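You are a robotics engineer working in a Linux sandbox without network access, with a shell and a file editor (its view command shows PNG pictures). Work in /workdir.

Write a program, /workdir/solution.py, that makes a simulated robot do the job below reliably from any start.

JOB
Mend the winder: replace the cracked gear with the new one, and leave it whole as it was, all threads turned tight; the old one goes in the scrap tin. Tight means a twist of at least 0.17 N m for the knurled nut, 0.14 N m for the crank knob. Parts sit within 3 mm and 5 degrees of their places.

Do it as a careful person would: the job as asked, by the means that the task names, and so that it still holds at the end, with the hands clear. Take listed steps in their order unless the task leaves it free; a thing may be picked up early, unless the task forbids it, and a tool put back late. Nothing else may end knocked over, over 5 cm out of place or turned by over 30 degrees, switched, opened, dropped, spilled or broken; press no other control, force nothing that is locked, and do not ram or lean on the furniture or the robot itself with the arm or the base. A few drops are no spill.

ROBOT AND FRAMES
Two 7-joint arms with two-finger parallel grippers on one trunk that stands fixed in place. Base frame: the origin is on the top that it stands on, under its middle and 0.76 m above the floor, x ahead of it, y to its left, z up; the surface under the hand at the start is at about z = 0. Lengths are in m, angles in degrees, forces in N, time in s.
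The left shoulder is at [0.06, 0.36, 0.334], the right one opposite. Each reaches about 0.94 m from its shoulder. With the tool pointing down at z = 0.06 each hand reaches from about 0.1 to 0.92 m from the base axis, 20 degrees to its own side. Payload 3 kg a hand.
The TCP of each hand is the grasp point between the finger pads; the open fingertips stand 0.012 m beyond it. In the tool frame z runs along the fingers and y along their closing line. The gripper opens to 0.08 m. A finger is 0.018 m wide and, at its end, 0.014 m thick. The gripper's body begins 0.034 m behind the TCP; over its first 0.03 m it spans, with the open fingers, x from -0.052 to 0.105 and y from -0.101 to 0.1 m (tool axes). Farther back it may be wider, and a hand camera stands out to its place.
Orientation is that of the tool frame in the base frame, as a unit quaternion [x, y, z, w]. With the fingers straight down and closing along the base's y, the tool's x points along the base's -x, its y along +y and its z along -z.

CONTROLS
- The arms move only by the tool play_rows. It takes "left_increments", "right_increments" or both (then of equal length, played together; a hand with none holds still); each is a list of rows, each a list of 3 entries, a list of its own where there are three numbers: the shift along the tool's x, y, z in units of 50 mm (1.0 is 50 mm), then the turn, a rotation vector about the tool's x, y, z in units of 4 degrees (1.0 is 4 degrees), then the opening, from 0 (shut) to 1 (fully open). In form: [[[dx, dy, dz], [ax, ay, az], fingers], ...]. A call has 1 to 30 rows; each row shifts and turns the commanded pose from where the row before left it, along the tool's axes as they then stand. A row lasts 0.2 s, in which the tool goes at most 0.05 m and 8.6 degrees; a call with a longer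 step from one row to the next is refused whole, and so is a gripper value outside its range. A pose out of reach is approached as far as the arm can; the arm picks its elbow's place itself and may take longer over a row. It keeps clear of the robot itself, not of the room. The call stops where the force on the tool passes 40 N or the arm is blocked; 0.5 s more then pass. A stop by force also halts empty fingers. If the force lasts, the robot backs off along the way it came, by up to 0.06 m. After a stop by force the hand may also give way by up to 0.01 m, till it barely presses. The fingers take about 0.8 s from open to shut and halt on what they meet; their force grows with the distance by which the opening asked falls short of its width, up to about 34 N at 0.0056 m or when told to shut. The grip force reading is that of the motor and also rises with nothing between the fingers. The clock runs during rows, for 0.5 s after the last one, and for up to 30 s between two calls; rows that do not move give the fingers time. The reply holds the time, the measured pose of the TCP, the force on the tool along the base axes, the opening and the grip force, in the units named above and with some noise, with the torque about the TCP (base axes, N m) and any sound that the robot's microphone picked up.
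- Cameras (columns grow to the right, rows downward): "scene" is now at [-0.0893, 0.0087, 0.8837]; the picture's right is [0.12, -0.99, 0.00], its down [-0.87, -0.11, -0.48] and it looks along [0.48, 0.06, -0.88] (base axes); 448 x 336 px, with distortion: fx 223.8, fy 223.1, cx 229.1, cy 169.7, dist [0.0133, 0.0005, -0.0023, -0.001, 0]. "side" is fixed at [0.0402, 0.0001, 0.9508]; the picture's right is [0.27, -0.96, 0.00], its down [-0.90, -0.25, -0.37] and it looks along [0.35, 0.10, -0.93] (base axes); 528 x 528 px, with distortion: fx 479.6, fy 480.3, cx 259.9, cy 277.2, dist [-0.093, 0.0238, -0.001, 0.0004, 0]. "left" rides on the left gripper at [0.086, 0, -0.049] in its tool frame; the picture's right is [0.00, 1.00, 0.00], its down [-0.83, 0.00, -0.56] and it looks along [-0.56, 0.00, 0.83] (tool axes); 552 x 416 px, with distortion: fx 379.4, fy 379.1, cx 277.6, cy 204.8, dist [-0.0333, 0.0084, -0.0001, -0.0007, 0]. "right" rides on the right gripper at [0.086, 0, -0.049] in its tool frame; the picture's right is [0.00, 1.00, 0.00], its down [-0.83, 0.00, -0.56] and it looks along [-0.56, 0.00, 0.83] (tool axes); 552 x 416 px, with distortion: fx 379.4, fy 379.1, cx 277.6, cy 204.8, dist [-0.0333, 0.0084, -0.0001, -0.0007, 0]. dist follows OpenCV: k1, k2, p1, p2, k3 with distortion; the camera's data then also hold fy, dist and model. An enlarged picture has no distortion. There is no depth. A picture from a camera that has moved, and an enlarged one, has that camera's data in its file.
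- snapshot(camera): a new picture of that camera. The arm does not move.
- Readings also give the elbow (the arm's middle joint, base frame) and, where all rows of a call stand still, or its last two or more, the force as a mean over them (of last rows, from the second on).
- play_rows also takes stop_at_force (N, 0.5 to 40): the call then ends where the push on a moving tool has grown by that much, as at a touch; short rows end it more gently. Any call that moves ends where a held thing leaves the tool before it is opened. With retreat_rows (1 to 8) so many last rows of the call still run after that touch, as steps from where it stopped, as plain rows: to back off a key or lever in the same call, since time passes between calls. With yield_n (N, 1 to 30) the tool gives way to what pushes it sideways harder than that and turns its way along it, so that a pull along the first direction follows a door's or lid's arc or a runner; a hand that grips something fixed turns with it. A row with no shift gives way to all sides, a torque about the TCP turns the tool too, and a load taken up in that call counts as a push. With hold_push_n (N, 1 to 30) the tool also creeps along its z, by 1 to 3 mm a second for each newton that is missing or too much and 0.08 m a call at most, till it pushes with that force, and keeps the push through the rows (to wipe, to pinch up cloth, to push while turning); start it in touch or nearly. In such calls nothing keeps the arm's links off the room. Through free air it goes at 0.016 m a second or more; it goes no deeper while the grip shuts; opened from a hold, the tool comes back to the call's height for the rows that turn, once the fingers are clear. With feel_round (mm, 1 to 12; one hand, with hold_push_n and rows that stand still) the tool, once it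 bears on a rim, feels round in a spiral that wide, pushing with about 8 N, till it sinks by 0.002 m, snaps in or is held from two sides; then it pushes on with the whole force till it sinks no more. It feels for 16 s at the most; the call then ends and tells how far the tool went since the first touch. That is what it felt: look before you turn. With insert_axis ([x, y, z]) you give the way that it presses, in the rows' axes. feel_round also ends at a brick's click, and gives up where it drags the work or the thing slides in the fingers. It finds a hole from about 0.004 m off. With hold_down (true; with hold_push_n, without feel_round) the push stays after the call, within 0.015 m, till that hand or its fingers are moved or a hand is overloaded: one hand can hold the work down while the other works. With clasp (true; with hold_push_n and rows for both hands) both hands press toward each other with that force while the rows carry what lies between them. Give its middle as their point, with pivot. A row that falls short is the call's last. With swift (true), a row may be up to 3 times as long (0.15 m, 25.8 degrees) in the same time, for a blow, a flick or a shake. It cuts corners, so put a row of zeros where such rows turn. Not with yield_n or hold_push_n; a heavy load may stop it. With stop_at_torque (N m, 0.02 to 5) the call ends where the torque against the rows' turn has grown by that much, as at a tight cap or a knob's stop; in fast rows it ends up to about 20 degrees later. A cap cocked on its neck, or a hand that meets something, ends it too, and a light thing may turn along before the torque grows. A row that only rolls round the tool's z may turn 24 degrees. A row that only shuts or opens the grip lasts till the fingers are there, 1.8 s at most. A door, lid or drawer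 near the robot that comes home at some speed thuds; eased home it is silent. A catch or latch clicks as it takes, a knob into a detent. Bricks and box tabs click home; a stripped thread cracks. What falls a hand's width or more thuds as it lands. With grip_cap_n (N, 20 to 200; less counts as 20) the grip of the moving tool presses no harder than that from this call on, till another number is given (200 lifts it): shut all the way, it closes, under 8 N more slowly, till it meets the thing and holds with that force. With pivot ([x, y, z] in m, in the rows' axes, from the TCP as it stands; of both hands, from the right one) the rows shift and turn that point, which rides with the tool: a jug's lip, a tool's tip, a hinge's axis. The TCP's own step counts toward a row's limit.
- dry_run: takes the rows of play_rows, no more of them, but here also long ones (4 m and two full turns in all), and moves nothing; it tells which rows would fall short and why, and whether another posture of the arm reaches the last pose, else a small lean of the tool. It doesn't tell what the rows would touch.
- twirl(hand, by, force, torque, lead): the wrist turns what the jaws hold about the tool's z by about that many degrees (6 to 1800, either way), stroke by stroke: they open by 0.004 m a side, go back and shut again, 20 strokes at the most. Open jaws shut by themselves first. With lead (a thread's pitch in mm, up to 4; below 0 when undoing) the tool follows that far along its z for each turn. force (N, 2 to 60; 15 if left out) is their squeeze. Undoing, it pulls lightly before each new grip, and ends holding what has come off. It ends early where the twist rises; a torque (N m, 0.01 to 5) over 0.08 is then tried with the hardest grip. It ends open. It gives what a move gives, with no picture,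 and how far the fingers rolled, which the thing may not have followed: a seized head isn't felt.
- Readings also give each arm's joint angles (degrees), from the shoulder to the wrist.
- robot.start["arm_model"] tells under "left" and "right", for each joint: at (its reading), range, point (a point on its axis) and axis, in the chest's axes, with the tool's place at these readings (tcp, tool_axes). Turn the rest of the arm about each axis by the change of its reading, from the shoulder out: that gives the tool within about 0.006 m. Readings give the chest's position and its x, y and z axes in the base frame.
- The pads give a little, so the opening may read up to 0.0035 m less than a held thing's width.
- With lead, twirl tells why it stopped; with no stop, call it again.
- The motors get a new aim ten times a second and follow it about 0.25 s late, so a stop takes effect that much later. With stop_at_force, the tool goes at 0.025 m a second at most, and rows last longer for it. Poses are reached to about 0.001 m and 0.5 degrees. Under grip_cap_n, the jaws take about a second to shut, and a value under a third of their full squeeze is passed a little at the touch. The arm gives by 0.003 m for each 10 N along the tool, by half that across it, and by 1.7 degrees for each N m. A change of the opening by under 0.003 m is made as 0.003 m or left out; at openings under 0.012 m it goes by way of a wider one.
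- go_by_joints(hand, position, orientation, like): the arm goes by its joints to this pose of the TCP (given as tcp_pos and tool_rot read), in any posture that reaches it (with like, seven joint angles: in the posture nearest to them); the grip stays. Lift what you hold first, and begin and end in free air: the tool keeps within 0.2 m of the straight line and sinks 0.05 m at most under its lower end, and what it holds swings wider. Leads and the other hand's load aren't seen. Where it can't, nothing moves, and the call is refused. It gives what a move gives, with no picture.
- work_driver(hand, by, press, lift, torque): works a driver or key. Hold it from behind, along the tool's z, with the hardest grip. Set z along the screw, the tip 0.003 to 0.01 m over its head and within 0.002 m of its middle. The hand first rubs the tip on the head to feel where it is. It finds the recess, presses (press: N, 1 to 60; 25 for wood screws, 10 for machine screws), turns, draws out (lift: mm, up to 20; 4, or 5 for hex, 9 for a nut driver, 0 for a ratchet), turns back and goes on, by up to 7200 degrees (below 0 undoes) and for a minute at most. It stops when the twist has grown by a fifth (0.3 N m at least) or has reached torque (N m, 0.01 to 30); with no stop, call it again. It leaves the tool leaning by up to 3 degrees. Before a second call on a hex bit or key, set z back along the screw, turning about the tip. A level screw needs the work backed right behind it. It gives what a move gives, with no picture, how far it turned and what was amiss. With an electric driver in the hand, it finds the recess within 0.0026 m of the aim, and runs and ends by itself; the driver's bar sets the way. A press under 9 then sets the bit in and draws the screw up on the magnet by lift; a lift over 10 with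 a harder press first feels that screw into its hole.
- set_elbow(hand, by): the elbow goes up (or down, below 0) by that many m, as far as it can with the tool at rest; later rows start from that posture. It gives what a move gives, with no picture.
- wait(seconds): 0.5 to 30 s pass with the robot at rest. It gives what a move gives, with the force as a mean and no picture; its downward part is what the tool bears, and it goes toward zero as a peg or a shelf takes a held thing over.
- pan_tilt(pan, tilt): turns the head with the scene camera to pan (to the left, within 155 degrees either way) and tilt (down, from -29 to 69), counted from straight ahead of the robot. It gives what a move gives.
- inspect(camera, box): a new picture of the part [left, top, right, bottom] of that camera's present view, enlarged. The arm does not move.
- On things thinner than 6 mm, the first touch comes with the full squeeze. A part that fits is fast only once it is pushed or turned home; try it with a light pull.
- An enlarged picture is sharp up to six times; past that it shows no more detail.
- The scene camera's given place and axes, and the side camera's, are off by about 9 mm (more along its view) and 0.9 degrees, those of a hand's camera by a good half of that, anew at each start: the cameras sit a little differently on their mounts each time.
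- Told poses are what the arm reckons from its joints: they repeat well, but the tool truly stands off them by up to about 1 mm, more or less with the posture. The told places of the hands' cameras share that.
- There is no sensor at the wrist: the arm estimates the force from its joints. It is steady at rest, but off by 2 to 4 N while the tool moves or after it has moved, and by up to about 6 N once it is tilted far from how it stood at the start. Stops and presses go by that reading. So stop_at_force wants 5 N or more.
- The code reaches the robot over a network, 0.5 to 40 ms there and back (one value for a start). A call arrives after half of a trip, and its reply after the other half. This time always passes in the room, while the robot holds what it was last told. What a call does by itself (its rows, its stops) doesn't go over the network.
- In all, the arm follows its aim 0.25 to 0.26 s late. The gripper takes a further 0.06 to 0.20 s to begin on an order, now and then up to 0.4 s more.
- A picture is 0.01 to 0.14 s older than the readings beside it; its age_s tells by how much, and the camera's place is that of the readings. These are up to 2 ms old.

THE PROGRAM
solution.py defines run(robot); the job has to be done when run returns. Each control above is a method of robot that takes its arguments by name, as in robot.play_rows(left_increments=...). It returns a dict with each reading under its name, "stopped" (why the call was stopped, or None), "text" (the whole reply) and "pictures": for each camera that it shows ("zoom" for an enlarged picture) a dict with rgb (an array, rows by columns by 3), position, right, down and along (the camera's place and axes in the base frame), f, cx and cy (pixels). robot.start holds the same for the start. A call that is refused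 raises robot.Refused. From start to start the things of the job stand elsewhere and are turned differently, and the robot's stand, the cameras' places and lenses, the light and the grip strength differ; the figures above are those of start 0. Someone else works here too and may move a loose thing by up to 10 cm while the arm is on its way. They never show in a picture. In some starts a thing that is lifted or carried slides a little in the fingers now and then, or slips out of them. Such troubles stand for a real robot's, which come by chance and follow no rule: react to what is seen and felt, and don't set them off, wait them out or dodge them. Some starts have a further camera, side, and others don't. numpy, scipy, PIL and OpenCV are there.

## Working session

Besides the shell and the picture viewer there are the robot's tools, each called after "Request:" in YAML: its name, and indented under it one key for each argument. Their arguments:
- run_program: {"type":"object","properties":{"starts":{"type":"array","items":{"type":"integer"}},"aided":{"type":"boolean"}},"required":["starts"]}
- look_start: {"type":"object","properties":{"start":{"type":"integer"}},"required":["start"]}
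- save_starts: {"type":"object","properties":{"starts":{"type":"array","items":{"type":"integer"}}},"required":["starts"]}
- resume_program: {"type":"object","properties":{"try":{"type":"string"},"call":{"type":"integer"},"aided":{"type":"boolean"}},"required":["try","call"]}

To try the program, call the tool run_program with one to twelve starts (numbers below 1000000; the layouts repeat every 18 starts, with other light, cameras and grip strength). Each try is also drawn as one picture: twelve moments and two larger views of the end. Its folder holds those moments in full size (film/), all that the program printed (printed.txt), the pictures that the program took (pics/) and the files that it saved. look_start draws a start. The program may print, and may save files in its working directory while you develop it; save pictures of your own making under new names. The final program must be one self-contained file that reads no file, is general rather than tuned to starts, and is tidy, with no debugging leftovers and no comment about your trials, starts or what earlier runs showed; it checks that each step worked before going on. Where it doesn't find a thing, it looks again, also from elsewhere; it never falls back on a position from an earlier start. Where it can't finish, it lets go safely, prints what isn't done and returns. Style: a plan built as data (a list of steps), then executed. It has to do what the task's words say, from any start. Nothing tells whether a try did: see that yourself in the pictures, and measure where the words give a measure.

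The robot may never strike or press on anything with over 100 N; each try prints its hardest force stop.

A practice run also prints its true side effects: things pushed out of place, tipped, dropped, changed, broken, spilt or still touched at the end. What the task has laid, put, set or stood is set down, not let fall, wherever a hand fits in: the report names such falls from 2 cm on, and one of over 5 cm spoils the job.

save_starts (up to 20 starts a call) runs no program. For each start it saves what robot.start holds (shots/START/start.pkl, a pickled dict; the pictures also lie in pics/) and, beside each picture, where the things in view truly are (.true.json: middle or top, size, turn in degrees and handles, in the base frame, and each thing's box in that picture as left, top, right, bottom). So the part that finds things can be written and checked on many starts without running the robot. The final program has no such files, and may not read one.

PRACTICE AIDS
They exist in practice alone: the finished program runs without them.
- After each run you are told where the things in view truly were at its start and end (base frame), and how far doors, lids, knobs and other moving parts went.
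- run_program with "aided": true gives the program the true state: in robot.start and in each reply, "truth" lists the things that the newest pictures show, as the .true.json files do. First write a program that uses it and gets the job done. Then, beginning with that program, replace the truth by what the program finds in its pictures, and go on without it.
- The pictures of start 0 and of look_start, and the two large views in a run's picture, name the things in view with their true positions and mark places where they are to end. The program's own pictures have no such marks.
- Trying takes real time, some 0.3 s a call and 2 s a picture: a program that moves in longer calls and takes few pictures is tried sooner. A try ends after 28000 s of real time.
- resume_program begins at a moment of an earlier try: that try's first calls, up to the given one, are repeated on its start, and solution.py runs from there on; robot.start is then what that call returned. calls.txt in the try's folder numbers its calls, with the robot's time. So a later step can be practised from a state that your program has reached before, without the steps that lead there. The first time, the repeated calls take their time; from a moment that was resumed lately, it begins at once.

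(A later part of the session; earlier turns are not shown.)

Request:
run_program:
  starts: [60,61,62,63,64,65,66,67,68,69,70,71]
  aided: true

```text
start 60: the program ran to its end; ended at 1229 s after 631 calls; force stops 0; side effects: none; picture: runs/036_start60/film.png
truly, at the start (base frame, m): large gear middle [0.355, 0.13, 0.047], turned -90.0 degrees; new gear middle [0.295, -0.07, 0.018], turned -90.0 degrees; bridge plate middle [0.355, 0.18, 0.051], turned -90.0 degrees; crank middle [0.355, 0.105, 0.081], turned -90.0 degrees; winding cone middle [0.355, 0.244, 0.105], turned -90.0 degrees; knurled nut middle [0.355, 0.312, 0.062], turned -90.0 degrees; knurled nut middle [0.355, 0.048, 0.062], turned -90.0 degrees; crank knob middle [0.355, 0.13, 0.08], turned -90.0 degrees; cracked gear middle [0.355, 0.201, 0.034], turned -90.0 degrees; scrap tin top [0.445, -0.095, 0.012], turned -90.0 degrees; bottle cap middle [0.659, 0.555, 0.185], turned -78.0 degrees; string loop middle [0.848, -0.018, 0.439]; adapter cord middle [0.829, -0.171, 0.23]; scrap tin middle [0.445, -0.095, 0.019], turned -90.0 degrees; wide cable plug middle [0.777, -0.158, 0.124], turned -90.0 degrees; adapter switch middle [0.821, -0.152, 0.16], slid to -0.0 (shut 0.0, open 0.002)
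truly, at the end (base frame, m): large gear middle [0.355, 0.129, 0.047], turned -90.0 degrees; small gear middle [0.355, 0.244, 0.047], turned -88.0 degrees; new gear middle [0.355, 0.201, 0.034], turned -90.0 degrees; bridge plate middle [0.356, 0.18, 0.051], turned -90.0 degrees; crank middle [0.356, 0.105, 0.081], turned -88.0 degrees; winding cone middle [0.355, 0.244, 0.105], turned -87.0 degrees; knurled nut middle [0.356, 0.312, 0.062], turned -82.0 degrees; knurled nut middle [0.355, 0.048, 0.062], turned 129.0 degrees; crank knob middle [0.355, 0.13, 0.08], turned 138.0 degrees; cracked gear middle [0.446, -0.095, 0.022], turned -90.0 degrees; scrap tin top [0.445, -0.095, 0.012], turned -90.0 degrees; winder base middle [0.355, 0.18, 0.068], turned -90.0 degrees; work board middle [0.375, 0.18, 0.004], turned -90.0 degrees; scrap tin middle [0.445, -0.095, 0.019], turned -90.0 degrees; winder leaflet middle [0.652, 0.147, 0.133], turned -89.0 degrees; bottle cap middle [0.659, 0.555, 0.185], turned -78.0 degrees
truly, parts that move: adapter switch slides from 0 (shut) to 2 (open) mm: -0 at the start, -0 to -0 on the way, -0 at the end
the left nut holds a twist of 0.28 N m
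put on right nut: dropped on purpose
the right nut holds a twist of 0.25 N m
put on knob: the knob has slid in the fingers
the knob holds a twist of 0.21 N m
put on cone: dropped on purpose
the winder is mended

start 61: the program ran to its end; ended at 2130 s after 1002 calls; force stops 7, the hardest at 67 N; side effects: none; picture: runs/036_start61/film.png
truly, at the start (base frame, m): large gear middle [0.305, 0.08, 0.047], turned -90.0 degrees; new gear middle [0.168, -0.124, 0.018], turned 7.0 degrees; bridge plate middle [0.305, 0.13, 0.051], turned -90.0 degrees; crank middle [0.305, 0.055, 0.081], turned -90.0 degrees; winding cone middle [0.305, 0.194, 0.105], turned -90.0 degrees; knurled nut middle [0.305, 0.262, 0.062], turned -90.0 degrees; knurled nut middle [0.305, -0.002, 0.062], turned -90.0 degrees; crank knob middle [0.305, 0.08, 0.08], turned -90.0 degrees; cracked gear middle [0.305, 0.151, 0.034], turned -90.0 degrees; scrap tin top [0.395, -0.145, 0.012], turned -90.0 degrees; adapter plug middle [0.777, -0.225, 0.279], turned -90.0 degrees; adapter cord middle [0.779, -0.221, 0.23]; string loop middle [0.798, -0.067, 0.439]; adapter switch middle [0.771, -0.202, 0.16], slid to -0.0 (shut 0.0, open 0.002); wide cable plug middle [0.727, -0.208, 0.124], turned -90.0 degrees; butterfly ornament middle [0.795, 0.353, 0.295], turned -90.0 degrees
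truly, at the end (base frame, m): large gear middle [0.305, 0.079, 0.047], turned -89.0 degrees; small gear middle [0.305, 0.193, 0.047], turned -90.0 degrees; new gear middle [0.305, 0.151, 0.034], turned 13.0 degrees; bridge plate middle [0.305, 0.13, 0.051], turned -90.0 degrees; crank middle [0.304, 0.055, 0.081], turned -92.0 degrees; winding cone middle [0.447, 0.204, 0.056], turned -140.0 degrees; knurled nut middle [0.305, 0.261, 0.062], turned 171.0 degrees; knurled nut middle [0.305, -0.003, 0.062], turned 129.0 degrees; crank knob middle [0.305, 0.079, 0.08], turned 145.0 degrees; cracked gear middle [0.396, -0.145, 0.022], turned -90.0 degrees; scrap tin top [0.395, -0.145, 0.012], turned -90.0 degrees; winder leaflet middle [0.612, 0.1, 0.133], turned -88.0 degrees; winder base middle [0.305, 0.129, 0.068], turned -90.0 degrees; work board middle [0.325, 0.13, 0.004], turned -90.0 degrees; aerial cable end middle [0.781, 0.167, 0.363]; bottle cap middle [0.609, 0.505, 0.185], turned -78.0 degrees
truly, parts that move: adapter switch slides from 0 (shut) to 2 (open) mm: -0 at the start, -0 to -0 on the way, -0 at the end
take off plate: dropped on purpose
put on plate: the plate did not come up freely
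put on plate: the plate did not come up freely
put on left nut: dropped on purpose
the left nut holds a twist of 0.31 N m
the right nut holds a twist of 0.27 N m
put on knob: dropped on purpose
the knob holds a twist of 0.21 N m
put on cone: dropped on purpose
put on cone: the arm fell short
put on cone: the fingers did not shut on the cone
put on cone: stopped in row 30 (right hand): the force on the tool passed its limit at 63 N (the readings are from after the stop); the commanded pose is now the measured one
put on cone: stopped in row 6 (right hand): the force on the tool passed its limit at 51 N (the readings are from after the stop); the commanded pose is now the measured one
put on cone: stopped in row 7 (right hand): the force on the tool passed its limit at 67 N (the readings are from after the stop); the commanded pose is now the measured one
put on cone: stopped in row 7 (right hand): the force on the tool passed its limit at 61 N (the readings are from after the stop); the commanded pose is now the measured one
put on cone: stopped in row 6 (right hand): the force on the tool passed its limit at 43 N (the readings are from after the stop); the commanded pose is now the measured one
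put on cone: stopped in row 6 (right hand): the force on the tool passed its limit at 48 N (the readings are from after the stop); the commanded pose is now the measured one
put on cone: stopped in row 7 (right hand): the force on the tool passed its limit at 62 N (the readings are from after the stop); the commanded pose is now the measured one
not done: put on cone, turn back crank, withdraw

start 62: the program ran to its end; ended at 1230 s after 588 calls; force stops 0; side effects: none; picture: runs/036_start62/film.png
truly, at the start (base frame, m): large gear middle [0.305, 0.08, 0.047], turned -90.0 degrees; new gear middle [0.245, -0.12, 0.018], turned -90.0 degrees; bridge plate middle [0.305, 0.13, 0.051], turned -90.0 degrees; crank middle [0.305, 0.055, 0.081], turned -90.0 degrees; winding cone middle [0.305, 0.194, 0.105], turned -90.0 degrees; knurled nut middle [0.305, 0.262, 0.062], turned -90.0 degrees; knurled nut middle [0.305, -0.002, 0.062], turned -90.0 degrees; crank knob middle [0.305, 0.08, 0.08], turned -90.0 degrees; cracked gear middle [0.305, 0.151, 0.034], turned -90.0 degrees; scrap tin top [0.395, -0.145, 0.012], turned -90.0 degrees; bottle cap middle [0.609, 0.505, 0.185], turned -78.0 degrees; string loop middle [0.798, -0.068, 0.439]; wide cable plug middle [0.727, -0.208, 0.124], turned -90.0 degrees; clip jaw middle [0.788, 0.063, 0.346], turned to 1.9 degrees (shut -18.0, open 28.0); adapter switch middle [0.771, -0.202, 0.16], slid to -0.0 (shut 0.0, open 0.002); winder leaflet middle [0.614, 0.081, 0.133], turned -91.0 degrees
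truly, at the end (base frame, m): large gear middle [0.303, 0.08, 0.047], turned -88.0 degrees; small gear middle [0.304, 0.194, 0.047], turned -90.0 degrees; new gear middle [0.303, 0.15, 0.034], turned -91.0 degrees; bridge plate middle [0.304, 0.13, 0.051], turned -90.0 degrees; crank middle [0.304, 0.055, 0.081], turned -88.0 degrees; winding cone middle [0.304, 0.194, 0.105], turned -90.0 degrees; knurled nut middle [0.303, 0.262, 0.062], turned -126.0 degrees; knurled nut middle [0.304, -0.002, 0.062], turned 127.0 degrees; crank knob middle [0.304, 0.08, 0.08], turned 140.0 degrees; cracked gear middle [0.395, -0.144, 0.022], turned -91.0 degrees; scrap tin top [0.395, -0.145, 0.012], turned -90.0 degrees; winder base middle [0.304, 0.13, 0.068], turned -90.0 degrees; work board middle [0.325, 0.13, 0.004], turned -90.0 degrees; sewing thread middle [0.172, -0.077, 0.001]; scrap tin middle [0.395, -0.145, 0.019], turned -90.0 degrees; bottle cap middle [0.609, 0.505, 0.185], turned -78.0 degrees
truly, parts that move: clip jaw turns from -18 (shut) to 28 (open) degrees: 1.9 at the start, 1.9 to 1.9 on the way, 1.9 at the end; adapter switch slides from 0 (shut) to 2 (open) mm: -0 at the start, -0 to -0 on the way, -0 at the end
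take off left nut: stopped in row 22 (right hand): the held thing left the tool; the commanded pose is now the measured one
the left nut holds a twist of 0.29 N m
the right nut holds a twist of 0.25 N m
put on crank: dropped on purpose
the knob holds a twist of 0.21 N m
the winder is mended

start 63: the program ran to its end; ended at 1720 s after 745 calls; force stops 0; side effects: none; picture: runs/036_start63/film.png
truly, at the start (base frame, m): large gear middle [0.355, 0.13, 0.047], turned -90.0 degrees; new gear middle [0.295, -0.07, 0.018], turned -90.0 degrees; bridge plate middle [0.355, 0.18, 0.051], turned -90.0 degrees; crank middle [0.355, 0.105, 0.081], turned -90.0 degrees; winding cone middle [0.355, 0.244, 0.105], turned -90.0 degrees; knurled nut middle [0.355, 0.312, 0.062], turned -90.0 degrees; knurled nut middle [0.355, 0.048, 0.062], turned -90.0 degrees; crank knob middle [0.355, 0.13, 0.08], turned -90.0 degrees; cracked gear middle [0.355, 0.201, 0.034], turned -90.0 degrees; scrap tin top [0.445, -0.095, 0.012], turned -90.0 degrees; clip jaw middle [0.838, 0.113, 0.346], turned to 1.9 degrees (shut -18.0, open 28.0); winder leaflet middle [0.654, 0.131, 0.133], turned -90.0 degrees; steel clip middle [0.847, 0.123, 0.338], turned -92.0 degrees; wide cable plug middle [0.777, -0.158, 0.124], turned -90.0 degrees; adapter switch middle [0.821, -0.152, 0.16], slid to -0.0 (shut 0.0, open 0.002); aerial cable end middle [0.831, 0.217, 0.363]
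truly, at the end (base frame, m): large gear middle [0.355, 0.129, 0.047], turned -89.0 degrees; small gear middle [0.356, 0.243, 0.047], turned -90.0 degrees; new gear middle [0.355, 0.201, 0.034], turned -90.0 degrees; bridge plate middle [0.355, 0.18, 0.051], turned -90.0 degrees; crank middle [0.355, 0.105, 0.081], turned -89.0 degrees; winding cone middle [0.356, 0.243, 0.105], turned -91.0 degrees; knurled nut middle [0.356, 0.311, 0.062], turned -103.0 degrees; knurled nut middle [0.355, 0.047, 0.062], turned 131.0 degrees; crank knob middle [0.355, 0.129, 0.08], turned 141.0 degrees; cracked gear middle [0.446, -0.095, 0.022], turned -83.0 degrees; scrap tin top [0.445, -0.095, 0.012], turned -90.0 degrees; winder base middle [0.355, 0.179, 0.068], turned -90.0 degrees; work board middle [0.375, 0.18, 0.004], turned -90.0 degrees; scrap tin middle [0.445, -0.095, 0.019], turned -90.0 degrees; winder leaflet middle [0.654, 0.131, 0.133], turned -90.0 degrees; bottle cap middle [0.659, 0.555, 0.185], turned -78.0 degrees
truly, parts that move: clip jaw turns from -18 (shut) to 28 (open) degrees: 1.9 at the start, 1.9 to 1.9 on the way, 1.9 at the end; adapter switch slides from 0 (shut) to 2 (open) mm: -0 at the start, -0 to -0 on the way, -0 at the end
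take off crank: dropped on purpose
scrap cracked gear: dropped on purpose
put on left nut: dropped on purpose
the left nut holds a twist of 0.23 N m
the right nut holds a twist of 0.30 N m
put on crank: dropped on purpose
the knob holds a twist of 0.21 N m
the winder is mended

start 64: the program ran to its end; ended at 2086 s after 5425 calls; force stops 1, the hardest at 40 N; side effects: none; picture: runs/036_start64/film.png
truly, at the start (base frame, m): large gear middle [0.355, 0.13, 0.047], turned -90.0 degrees; new gear middle [0.295, -0.07, 0.018], turned -90.0 degrees; bridge plate middle [0.355, 0.18, 0.051], turned -90.0 degrees; crank middle [0.355, 0.105, 0.081], turned -90.0 degrees; winding cone middle [0.355, 0.244, 0.105], turned -90.0 degrees; knurled nut middle [0.355, 0.312, 0.062], turned -90.0 degrees; knurled nut middle [0.355, 0.048, 0.062], turned -90.0 degrees; crank knob middle [0.355, 0.13, 0.08], turned -90.0 degrees; cracked gear middle [0.355, 0.201, 0.034], turned -90.0 degrees; scrap tin top [0.445, -0.095, 0.012], turned -90.0 degrees; bottle cap middle [0.659, 0.555, 0.185], turned -78.0 degrees; clip jaw middle [0.838, 0.113, 0.346], turned to 1.9 degrees (shut -18.0, open 28.0); butterfly ornament middle [0.845, 0.403, 0.295], turned -90.0 degrees; aerial cable end middle [0.831, 0.217, 0.363]; winder leaflet middle [0.666, 0.127, 0.133], turned -90.0 degrees; adapter cord middle [0.829, -0.171, 0.23]
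truly, at the end (base frame, m): large gear middle [0.355, 0.13, 0.047], turned -88.0 degrees; small gear middle [0.356, 0.244, 0.047], turned -90.0 degrees; new gear middle [0.355, 0.2, 0.034], turned -93.0 degrees; bridge plate middle [0.356, 0.179, 0.051], turned -90.0 degrees; crank middle [0.357, 0.106, 0.081], turned -85.0 degrees; winding cone middle [0.35, 0.392, 0.056], turned 27.0 degrees; knurled nut middle [0.356, 0.312, 0.062], turned -82.0 degrees; knurled nut middle [0.355, 0.048, 0.062], turned 126.0 degrees; crank knob middle [0.355, 0.13, 0.08], turned 147.0 degrees; cracked gear middle [0.447, -0.095, 0.022], turned -84.0 degrees; scrap tin top [0.445, -0.095, 0.012], turned -90.0 degrees; winder base middle [0.356, 0.18, 0.068], turned -90.0 degrees; work board middle [0.375, 0.18, 0.004], turned -90.0 degrees; crumpled tissue middle [0.618, 0.471, 0.008], its own corners [[0.61, 0.495, 0.0], [0.6, 0.459, 0.0], [0.625, 0.451, 0.0], [0.641, 0.487, 0.0]], 56% lying open; handwritten list middle [0.394, 0.677, 0.0], its own corners [[0.267, 0.692, 0.0], [0.338, 0.562, 0.0], [0.522, 0.663, 0.0], [0.451, 0.792, 0.0]], 100% lying open; bottle cap middle [0.659, 0.555, 0.185], turned -78.0 degrees
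truly, parts that move: clip jaw turns from -18 (shut) to 28 (open) degrees: 1.9 at the start, 1.9 to 1.9 on the way, 1.9 at the end
put on plate: dropped on purpose
put on plate: the plate is not to be seen where it should be
the left nut holds a twist of 0.24 N m
the right nut holds a twist of 0.25 N m
the knob holds a twist of 0.21 N m
put on cone: dropped on purpose
put on cone: the arm fell short
put on cone: something is in the way where the cone should go
put on cone: the arm fell short
put on cone: the hand cannot reach the top of the cone
put on cone: the arm finds no way
put on cone: there is no room for the cone
put on cone: there is no room for the cone
put on cone: there is no room for the cone
put on cone: there is no room for the cone
not done: put on cone, turn back crank, withdraw

start 65: the program ran to its end; ended at 1458 s after 798 calls; force stops 0; side effects: none; picture: runs/036_start65/film.png
truly, at the start (base frame, m): large gear middle [0.305, 0.08, 0.047], turned -90.0 degrees; new gear middle [0.245, -0.12, 0.018], turned -90.0 degrees; bridge plate middle [0.305, 0.13, 0.051], turned -90.0 degrees; crank middle [0.305, 0.055, 0.081], turned -90.0 degrees; winding cone middle [0.305, 0.194, 0.105], turned -90.0 degrees; knurled nut middle [0.305, 0.262, 0.062], turned -90.0 degrees; knurled nut middle [0.305, -0.002, 0.062], turned -90.0 degrees; crank knob middle [0.305, 0.08, 0.08], turned -90.0 degrees; cracked gear middle [0.305, 0.151, 0.034], turned -90.0 degrees; scrap tin top [0.395, -0.145, 0.012], turned -90.0 degrees; bottle cap middle [0.609, 0.505, 0.185], turned -78.0 degrees; clip jaw middle [0.788, 0.063, 0.346], turned to 1.9 degrees (shut -18.0, open 28.0); adapter cord middle [0.779, -0.221, 0.23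]; adapter switch middle [0.771, -0.202, 0.16], slid to -0.0 (shut 0.0, open 0.002); wide cable plug middle [0.727, -0.208, 0.124], turned -90.0 degrees; butterfly ornament middle [0.795, 0.353, 0.295], turned -90.0 degrees
truly, at the end (base frame, m): large gear middle [0.304, 0.079, 0.047], turned -89.0 degrees; small gear middle [0.305, 0.193, 0.047], turned -90.0 degrees; new gear middle [0.304, 0.15, 0.034], turned -90.0 degrees; bridge plate middle [0.305, 0.129, 0.051], turned -90.0 degrees; crank middle [0.305, 0.054, 0.081], turned -88.0 degrees; winding cone middle [0.305, 0.193, 0.105], turned -91.0 degrees; knurled nut middle [0.305, 0.261, 0.062], turned 160.0 degrees; knurled nut middle [0.305, -0.003, 0.062], turned 130.0 degrees; crank knob middle [0.305, 0.079, 0.08], turned -45.0 degrees; cracked gear middle [0.395, -0.146, 0.022], turned -90.0 degrees; scrap tin top [0.395, -0.145, 0.012], turned -90.0 degrees; winder base middle [0.305, 0.129, 0.068], turned -90.0 degrees; work board middle [0.325, 0.13, 0.004], turned -90.0 degrees; scrap tin middle [0.395, -0.145, 0.019], turned -90.0 degrees; bottle cap middle [0.609, 0.505, 0.185], turned -78.0 degrees; winder leaflet middle [0.615, 0.095, 0.133], turned -91.0 degrees
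truly, parts that move: clip jaw turns from -18 (shut) to 28 (open) degrees: 1.9 at the start, 1.9 to 1.9 on the way, 1.9 at the end; adapter switch slides from 0 (shut) to 2 (open) mm: -0 at the start, -0 to -0 on the way, -0 at the end
put on left nut: dropped on purpose
put on left nut: the left nut slides past its thread, so it has to be turned over
the left nut holds a twist of 0.26 N m
the right nut holds a twist of 0.23 N m
put on knob: dropped on purpose
the knob holds a twist of 0.20 N m
the winder is mended

start 66: the program ran to its end; ended at 2533 s after 26457 calls; force stops 1, the hardest at 40 N; side effects: none; picture: runs/036_start66/film.png
truly, at the start (base frame, m): large gear middle [0.355, 0.03, 0.047], turned -90.0 degrees; new gear middle [0.295, -0.17, 0.018], turned -90.0 degrees; bridge plate middle [0.355, 0.08, 0.051], turned -90.0 degrees; crank middle [0.355, 0.005, 0.081], turned -90.0 degrees; winding cone middle [0.355, 0.144, 0.105], turned -90.0 degrees; knurled nut middle [0.355, 0.212, 0.062], turned -90.0 degrees; knurled nut middle [0.355, -0.052, 0.062], turned -90.0 degrees; crank knob middle [0.355, 0.03, 0.08], turned -90.0 degrees; cracked gear middle [0.355, 0.101, 0.034], turned -90.0 degrees; scrap tin top [0.445, -0.195, 0.012], turned -90.0 degrees; adapter cord middle [0.829, -0.271, 0.23]; bottle cap middle [0.659, 0.455, 0.185], turned -78.0 degrees; wide cable plug middle [0.777, -0.258, 0.124], turned -90.0 degrees; adapter switch middle [0.821, -0.252, 0.16], slid to -0.0 (shut 0.0, open 0.002); phone charger middle [0.81, -0.254, 0.126], turned -90.0 degrees; butterfly ornament middle [0.845, 0.303, 0.295], turned -90.0 degrees
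truly, at the end (base frame, m): large gear middle [0.355, 0.03, 0.047], turned -90.0 degrees; small gear middle [0.354, 0.144, 0.047], turned -90.0 degrees; new gear middle [0.354, 0.101, 0.034], turned -89.0 degrees; bridge plate middle [0.354, 0.079, 0.051], turned -89.0 degrees; crank middle [0.336, -0.147, 0.022], turned 91.0 degrees; winding cone middle [0.486, 0.195, 0.056], turned -70.0 degrees; knurled nut middle [0.353, 0.212, 0.062], turned -80.0 degrees; knurled nut middle [0.355, -0.052, 0.062], turned 131.0 degrees; crank knob middle [0.501, -0.092, 0.018], turned -92.0 degrees; cracked gear middle [0.446, -0.194, 0.022], turned -90.0 degrees; scrap tin top [0.445, -0.195, 0.012], turned -90.0 degrees; scrap tin middle [0.445, -0.195, 0.019], turned -90.0 degrees; winder base middle [0.354, 0.08, 0.068], turned -90.0 degrees; work board middle [0.375, 0.08, 0.004], turned -90.0 degrees; wrist strap middle [0.276, -0.33, 0.002]; power bank middle [0.361, -0.415, 0.012], turned -101.0 degrees
truly, parts that move: adapter switch slides from 0 (shut) to 2 (open) mm: -0 at the start, -0 to -0 on the way, -0 at the end
put on plate: the fingers met something on their way to the plate
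put on plate: the plate is not to be seen where it should be
the left nut holds a twist of 0.27 N m
the right nut holds a twist of 0.23 N m
put on crank: dropped on purpose
put on crank: the fingers did not shut on the crank
put on crank: the arm fell short
put on crank: the hand cannot reach the top of the crank
put on crank: the hand cannot reach the top of the crank
put on crank: the hand cannot reach the top of the crank
put on crank: the hand cannot reach the top of the crank
put on crank: the hand cannot reach the top of the crank
put on crank: the hand cannot reach the top of the crank
put on crank: the hand cannot reach the top of the crank
not done: put on crank, put on knob, screw home knob, put on cone, turn back crank, withdraw

start 67: the program ran to its end; ended at 1290 s after 635 calls; force stops 0; side effects: none; picture: runs/036_start67/film.png
truly, at the start (base frame, m): large gear middle [0.355, 0.03, 0.047], turned -90.0 degrees; new gear middle [0.295, -0.17, 0.018], turned -90.0 degrees; bridge plate middle [0.355, 0.08, 0.051], turned -90.0 degrees; crank middle [0.355, 0.005, 0.081], turned -90.0 degrees; winding cone middle [0.355, 0.144, 0.105], turned -90.0 degrees; knurled nut middle [0.355, 0.212, 0.062], turned -90.0 degrees; knurled nut middle [0.355, -0.052, 0.062], turned -90.0 degrees; crank knob middle [0.355, 0.03, 0.08], turned -90.0 degrees; cracked gear middle [0.355, 0.101, 0.034], turned -90.0 degrees; scrap tin top [0.445, -0.195, 0.012], turned -90.0 degrees; adapter cord middle [0.829, -0.271, 0.23]; wide cable plug middle [0.777, -0.258, 0.124], turned -90.0 degrees; adapter switch middle [0.821, -0.252, 0.16], slid to -0.0 (shut 0.0, open 0.002); phone charger middle [0.81, -0.254, 0.126], turned -90.0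 degrees; string loop middle [0.848, -0.117, 0.439]; bottle cap middle [0.659, 0.455, 0.185], turned -78.0 degrees
truly, at the end (base frame, m): large gear middle [0.356, 0.029, 0.047], turned -90.0 degrees; small gear middle [0.356, 0.143, 0.047], turned -90.0 degrees; new gear middle [0.356, 0.1, 0.034], turned -90.0 degrees; bridge plate middle [0.356, 0.08, 0.051], turned -90.0 degrees; crank middle [0.357, 0.005, 0.081], turned -88.0 degrees; winding cone middle [0.356, 0.143, 0.105], turned -90.0 degrees; knurled nut middle [0.356, 0.211, 0.062], turned -85.0 degrees; knurled nut middle [0.356, -0.053, 0.062], turned 128.0 degrees; crank knob middle [0.356, 0.029, 0.08], turned 12.0 degrees; cracked gear middle [0.446, -0.195, 0.022], turned -90.0 degrees; scrap tin top [0.446, -0.195, 0.012], turned -90.0 degrees; winder base middle [0.356, 0.079, 0.068], turned -90.0 degrees; work board middle [0.376, 0.08, 0.004], turned -90.0 degrees; scrap tin middle [0.446, -0.195, 0.019], turned -90.0 degrees; winder leaflet middle [0.657, 0.056, 0.133], turned -90.0 degrees; bottle cap middle [0.659, 0.455, 0.185], turned -78.0 degrees
truly, parts that move: adapter switch slides from 0 (shut) to 2 (open) mm: -0 at the start, -0 to -0 on the way, -0 at the end
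the left nut holds a twist of 0.26 N m
the right nut holds a twist of 0.24 N m
put on knob: dropped on purpose
the knob holds a twist of 0.30 N m
the winder is mended

start 68: the program ran to its end; ended at 2055 s after 999 calls; force stops 0; side effects: none; picture: runs/036_start68/film.png
truly, at the start (base frame, m): large gear middle [0.355, 0.03, 0.047], turned -90.0 degrees; new gear middle [0.217, -0.156, 0.018], turned 2.0 degrees; bridge plate middle [0.355, 0.08, 0.051], turned -90.0 degrees; crank middle [0.355, 0.005, 0.081], turned -90.0 degrees; winding cone middle [0.355, 0.144, 0.105], turned -90.0 degrees; knurled nut middle [0.355, 0.212, 0.062], turned -90.0 degrees; knurled nut middle [0.355, -0.052, 0.062], turned -90.0 degrees; crank knob middle [0.355, 0.03, 0.08], turned -90.0 degrees; cracked gear middle [0.355, 0.101, 0.034], turned -90.0 degrees; scrap tin top [0.445, -0.195, 0.012], turned -90.0 degrees; string loop middle [0.848, -0.117, 0.439]; adapter cord middle [0.829, -0.271, 0.23]; wide cable plug middle [0.777, -0.258, 0.124], turned -90.0 degrees; clip jaw middle [0.838, 0.013, 0.346], turned to 1.9 degrees (shut -18.0, open 28.0); adapter switch middle [0.821, -0.252, 0.16], slid to -0.0 (shut 0.0, open 0.002); bottle cap middle [0.659, 0.455, 0.185], turned -78.0 degrees
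truly, at the end (base frame, m): large gear middle [0.354, 0.029, 0.047], turned -89.0 degrees; small gear middle [0.355, 0.143, 0.047], turned -77.0 degrees; new gear middle [0.355, 0.1, 0.034], turned 7.0 degrees; bridge plate middle [0.354, 0.079, 0.051], turned -90.0 degrees; crank middle [0.354, 0.005, 0.081], turned -88.0 degrees; winding cone middle [0.355, 0.143, 0.105], turned -77.0 degrees; knurled nut middle [0.355, 0.212, 0.062], turned -101.0 degrees; knurled nut middle [0.354, -0.052, 0.062], turned 60.0 degrees; crank knob middle [0.354, 0.03, 0.08], turned 149.0 degrees; cracked gear middle [0.446, -0.195, 0.022], turned 159.0 degrees; scrap tin top [0.445, -0.195, 0.012], turned -90.0 degrees; winder base middle [0.354, 0.08, 0.068], turned -90.0 degrees; work board middle [0.375, 0.08, 0.004], turned -90.0 degrees; scrap tin middle [0.445, -0.195, 0.019], turned -90.0 degrees; winder leaflet middle [0.655, 0.048, 0.133], turned -90.0 degrees; bottle cap middle [0.659, 0.455, 0.185], turned -78.0 degrees
truly, parts that move: clip jaw turns from -18 (shut) to 28 (open) degrees: 1.9 at the start, 1.9 to 1.9 on the way, 1.9 at the end; adapter switch slides from 0 (shut) to 2 (open) mm: -0 at the start, -0 to -0 on the way, -0 at the end
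take off crank: dropped on purpose
take off crank: the hand cannot get at the crank
take off right nut: dropped on purpose
take off left nut: the arm fell short
scrap cracked gear: dropped on purpose
put on left nut: the fingers did not shut on the left nut
put on left nut: the left nut is not to be seen where it should be
the left nut holds a twist of 0.25 N m
put on right nut: stopped in row 8 (right hand): the held thing left the tool; the commanded pose is now the measured one
the right nut holds a twist of 0.30 N m
put on knob: dropped on purpose
the knob holds a twist of 0.20 N m
put on cone: dropped on purpose
the winder is mended

start 69: the program ran to its end; ended at 1160 s after 1327 calls; force stops 0; side effects: none; picture: runs/036_start69/film.png
truly, at the start (base frame, m): large gear middle [0.355, 0.03, 0.047], turned -90.0 degrees; new gear middle [0.295, -0.17, 0.018], turned -90.0 degrees; bridge plate middle [0.355, 0.08, 0.051], turned -90.0 degrees; crank middle [0.355, 0.005, 0.081], turned -90.0 degrees; winding cone middle [0.355, 0.144, 0.105], turned -90.0 degrees; knurled nut middle [0.355, 0.212, 0.062], turned -90.0 degrees; knurled nut middle [0.355, -0.052, 0.062], turned -90.0 degrees; crank knob middle [0.355, 0.03, 0.08], turned -90.0 degrees; cracked gear middle [0.355, 0.101, 0.034], turned -90.0 degrees; scrap tin top [0.445, -0.195, 0.012], turned -90.0 degrees; bottle cap middle [0.659, 0.455, 0.185], turned -78.0 degrees; adapter cord middle [0.829, -0.271, 0.23]; scrap tin middle [0.445, -0.195, 0.019], turned -90.0 degrees; wide cable plug middle [0.777, -0.258, 0.124], turned -90.0 degrees; string loop middle [0.848, -0.117, 0.439]; adapter switch middle [0.821, -0.252, 0.16], slid to -0.0 (shut 0.0,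 open 0.002)
truly, at the end (base frame, m): large gear middle [0.355, 0.03, 0.047], turned -90.0 degrees; small gear middle [0.355, 0.144, 0.047], turned -90.0 degrees; new gear middle [0.355, 0.102, 0.034], turned -90.0 degrees; bridge plate middle [0.356, 0.08, 0.051], turned -90.0 degrees; crank middle [0.471, 0.008, 0.032], turned 11.0 degrees; winding cone middle [0.486, 0.196, 0.056], turned -70.0 degrees; knurled nut middle [0.355, 0.212, 0.062], turned -136.0 degrees; knurled nut middle [0.343, -0.132, 0.014], turned 45.0 degrees; crank knob middle [0.502, -0.092, 0.018], turned -101.0 degrees; cracked gear middle [0.446, -0.195, 0.022], turned -90.0 degrees; scrap tin top [0.445, -0.195, 0.012], turned -90.0 degrees; scrap tin middle [0.445, -0.195, 0.019], turned -90.0 degrees; winder base middle [0.355, 0.08, 0.068], turned -90.0 degrees; wrist strap middle [0.276, -0.33, 0.002]; charging cable plug middle [0.325, -0.348, 0.003], turned -54.0 degrees; work board middle [0.375, 0.08, 0.004], turned -90.0 degrees
truly, parts that move: adapter switch slides from 0 (shut) to 2 (open) mm: -0 at the start, -0 to -0 on the way, -0 at the end
take off left nut: dropped on purpose
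take off plate: dropped on purpose
the left nut holds a twist of 0.23 N m
put on right nut: dropped on purpose
put on right nut: the right nut slides past its thread, so it has to be turned over
put on right nut: there is no room for the right nut
put on right nut: there is no room for the right nut
put on right nut: there is no room for the right nut
put on right nut: the arm finds no way
put on right nut: the arm finds no way
put on right nut: the arm finds no way
put on right nut: the arm finds no way
put on right nut: the arm finds no way
not done: put on right nut, screw home right nut, put on crank, put on knob, screw home knob, put on cone, turn back crank, withdraw

start 70: the program ran to its end; ended at 259 s after 1480 calls; force stops 0; side effects: none; picture: runs/036_start70/film.png
truly, at the start (base frame, m): large gear middle [0.355, 0.13, 0.047], turned -90.0 degrees; new gear middle [0.295, -0.07, 0.018], turned -90.0 degrees; bridge plate middle [0.355, 0.18, 0.051], turned -90.0 degrees; crank middle [0.355, 0.105, 0.081], turned -90.0 degrees; winding cone middle [0.355, 0.244, 0.105], turned -90.0 degrees; knurled nut middle [0.355, 0.312, 0.062], turned -90.0 degrees; knurled nut middle [0.355, 0.048, 0.062], turned -90.0 degrees; crank knob middle [0.355, 0.13, 0.08], turned -90.0 degrees; cracked gear middle [0.355, 0.201, 0.034], turned -90.0 degrees; scrap tin top [0.445, -0.095, 0.012], turned -90.0 degrees; adapter plug middle [0.827, -0.175, 0.279], turned -90.0 degrees; clip jaw middle [0.838, 0.113, 0.346], turned to 1.9 degrees (shut -18.0, open 28.0); adapter cord middle [0.829, -0.171, 0.23]; bottle cap middle [0.659, 0.555, 0.185], turned -78.0 degrees; adapter switch middle [0.821, -0.152, 0.16], slid to -0.0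 (shut 0.0, open 0.002); wide cable plug middle [0.777, -0.158, 0.124], turned -90.0 degrees
truly, at the end (base frame, m): large gear middle [0.355, 0.13, 0.047], turned -90.0 degrees; small gear middle [0.355, 0.244, 0.047], turned -90.0 degrees; new gear middle [0.341, -0.104, 0.018], turned -93.0 degrees; bridge plate middle [0.355, 0.18, 0.051], turned -90.0 degrees; crank middle [0.355, 0.105, 0.081], turned -90.0 degrees; winding cone middle [0.341, 0.39, 0.056], turned -117.0 degrees; knurled nut middle [0.355, 0.312, 0.062], turned -90.0 degrees; knurled nut middle [0.355, 0.048, 0.062], turned -90.0 degrees; crank knob middle [0.355, 0.13, 0.08], turned -90.0 degrees; cracked gear middle [0.355, 0.201, 0.034], turned -90.0 degrees; scrap tin top [0.445, -0.095, 0.012], turned -90.0 degrees; winder base middle [0.355, 0.18, 0.068], turned -90.0 degrees; work board middle [0.375, 0.18, 0.004], turned -90.0 degrees; bottle cap middle [0.659, 0.555, 0.185], turned -78.0 degrees; crumpled tissue middle [0.618, 0.471, 0.008], its own corners [[0.61, 0.495, 0.0], [0.6, 0.459, 0.0], [0.625, 0.451, 0.0], [0.641, 0.487, 0.0]], 56% lying open; handwritten list middle [0.394, 0.677, 0.0], its own corners [[0.267, 0.692, 0.0], [0.338, 0.562, 0.0], [0.522, 0.663, 0.0], [0.451, 0.792, 0.0]], 100% lying open
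truly, parts that move: clip jaw turns from -18 (shut) to 28 (open) degrees: 1.9 at the start, 1.9 to 1.9 on the way, 1.9 at the end; adapter switch slides from 0 (shut) to 2 (open) mm: -0 at the start, -0 to -0 on the way, -0 at the end
take off cone: the cone has slipped
take off cone: something is in the way where the cone should go
take off cone: stopped in row 1 (right hand): the held thing left the tool; the commanded pose is now the measured one
take off cone: the cone has slipped
take off cone: something is in the way where the cone should go
take off cone: something is in the way where the cone should go
take off cone: something is in the way where the cone should go
take off cone: there is no room for the cone
take off cone: there is no room for the cone
take off cone: there is no room for the cone
not done: take off cone, take off knob, take off crank, take off right nut, take off left nut, take off plate, scrap cracked gear, put on new gear, put on plate, put on left nut, screw home left nut, put on right nut, screw home right nut, put on crank, put on knob, screw home knob, put on cone, turn back crank, withdraw

start 71: the program ran to its end; ended at 2166 s after 910 calls; force stops 9, the hardest at 61 N; side effects: none; picture: runs/036_start71/film.png
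truly, at the start (base frame, m): large gear middle [0.355, -0.02, 0.047], turned -90.0 degrees; new gear middle [0.295, -0.22, 0.018], turned -90.0 degrees; bridge plate middle [0.355, 0.03, 0.051], turned -90.0 degrees; crank middle [0.355, -0.045, 0.081], turned -90.0 degrees; winding cone middle [0.355, 0.094, 0.105], turned -90.0 degrees; knurled nut middle [0.355, 0.162, 0.062], turned -90.0 degrees; knurled nut middle [0.355, -0.102, 0.062], turned -90.0 degrees; crank knob middle [0.355, -0.02, 0.08], turned -90.0 degrees; cracked gear middle [0.355, 0.051, 0.034], turned -90.0 degrees; scrap tin top [0.445, -0.245, 0.012], turned -90.0 degrees; adapter plug middle [0.827, -0.325, 0.279], turned -90.0 degrees; aerial cable end middle [0.831, 0.067, 0.363]; adapter cord middle [0.829, -0.321, 0.23]; butterfly ornament middle [0.845, 0.253, 0.295], turned -90.0 degrees; bottle cap middle [0.659, 0.405, 0.185], turned -78.0 degrees; insulated flask middle [0.628, -0.453, 0.061], turned -98.0 degrees
truly, at the end (base frame, m): large gear middle [0.355, -0.022, 0.047], turned -89.0 degrees; small gear middle [0.355, 0.093, 0.047], turned -89.0 degrees; new gear middle [0.355, 0.05, 0.034], turned -90.0 degrees; bridge plate middle [0.355, 0.028, 0.051], turned -90.0 degrees; crank middle [0.354, -0.046, 0.081], turned -92.0 degrees; winding cone middle [0.51, 0.189, 0.056], turned 13.0 degrees; knurled nut middle [0.354, 0.161, 0.062], turned -107.0 degrees; knurled nut middle [0.355, -0.103, 0.062], turned 126.0 degrees; crank knob middle [0.355, -0.021, 0.08], turned 137.0 degrees; cracked gear middle [0.446, -0.246, 0.022], turned -89.0 degrees; scrap tin top [0.445, -0.245, 0.012], turned -90.0 degrees; bottle cap middle [0.659, 0.405, 0.185], turned -78.0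 degrees; winder leaflet middle [0.665, -0.014, 0.133], turned -90.0 degrees; crumpled tissue middle [0.618, 0.321, 0.008], its own corners [[0.61, 0.345, 0.0], [0.6, 0.309, 0.0], [0.625, 0.301, 0.0], [0.641, 0.337, 0.0]], 56% lying open; winder base middle [0.355, 0.029, 0.068], turned -90.0 degrees; work board middle [0.375, 0.03, 0.004], turned -90.0 degrees
truly, parts that move: adapter switch slides from 0 (shut) to 2 (open) mm: -0 at the start, -0 to -0 on the way, -0 at the end
take off cone: dropped on purpose
take off crank: dropped on purpose
take off left nut: stopped in row 29 (right hand): the held thing left the tool; the commanded pose is now the measured one
scrap cracked gear: dropped on purpose
put on new gear: stopped in row 3 (right hand): the held thing left the tool; the commanded pose is now the measured one
put on plate: dropped on purpose
put on left nut: the hand cannot get at the left nut
the left nut holds a twist of 0.23 N m
the right nut holds a twist of 0.25 N m
the knob holds a twist of 0.27 N m
put on cone: dropped on purpose
put on cone: stopped in row 26 (right hand): the force on the tool passed its limit at 61 N (the readings are from after the stop); the commanded pose is now the measured one
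put on cone: stopped in row 7 (right hand): the force on the tool passed its limit at 59 N (the readings are from after the stop); the commanded pose is now the measured one
put on cone: stopped in row 6 (right hand): the force on the tool passed its limit at 50 N (the readings are from after the stop); the commanded pose is now the measured one
put on cone: stopped in row 6 (right hand): the force on the tool passed its limit at 61 N (the readings are from after the stop); the commanded pose is now the measured one
put on cone: stopped in row 6 (right hand): the force on the tool passed its limit at 44 N (the readings are from after the stop); the commanded pose is now the measured one
put on cone: stopped in row 6 (right hand): the force on the tool passed its limit at 53 N (the readings are from after the stop); the commanded pose is now the measured one
put on cone: stopped in row 7 (right hand): the force on the tool passed its limit at 58 N (the readings are from after the stop); the commanded pose is now the measured one
put on cone: stopped in row 6 (right hand): the force on the tool passed its limit at 51 N (the readings are from after the stop); the commanded pose is now the measured one
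put on cone: stopped in row 7 (right hand): the force on the tool passed its limit at 48 N (the readings are from after the stop); the commanded pose is now the measured one
not done: put on cone, turn back crank, withdraw
```

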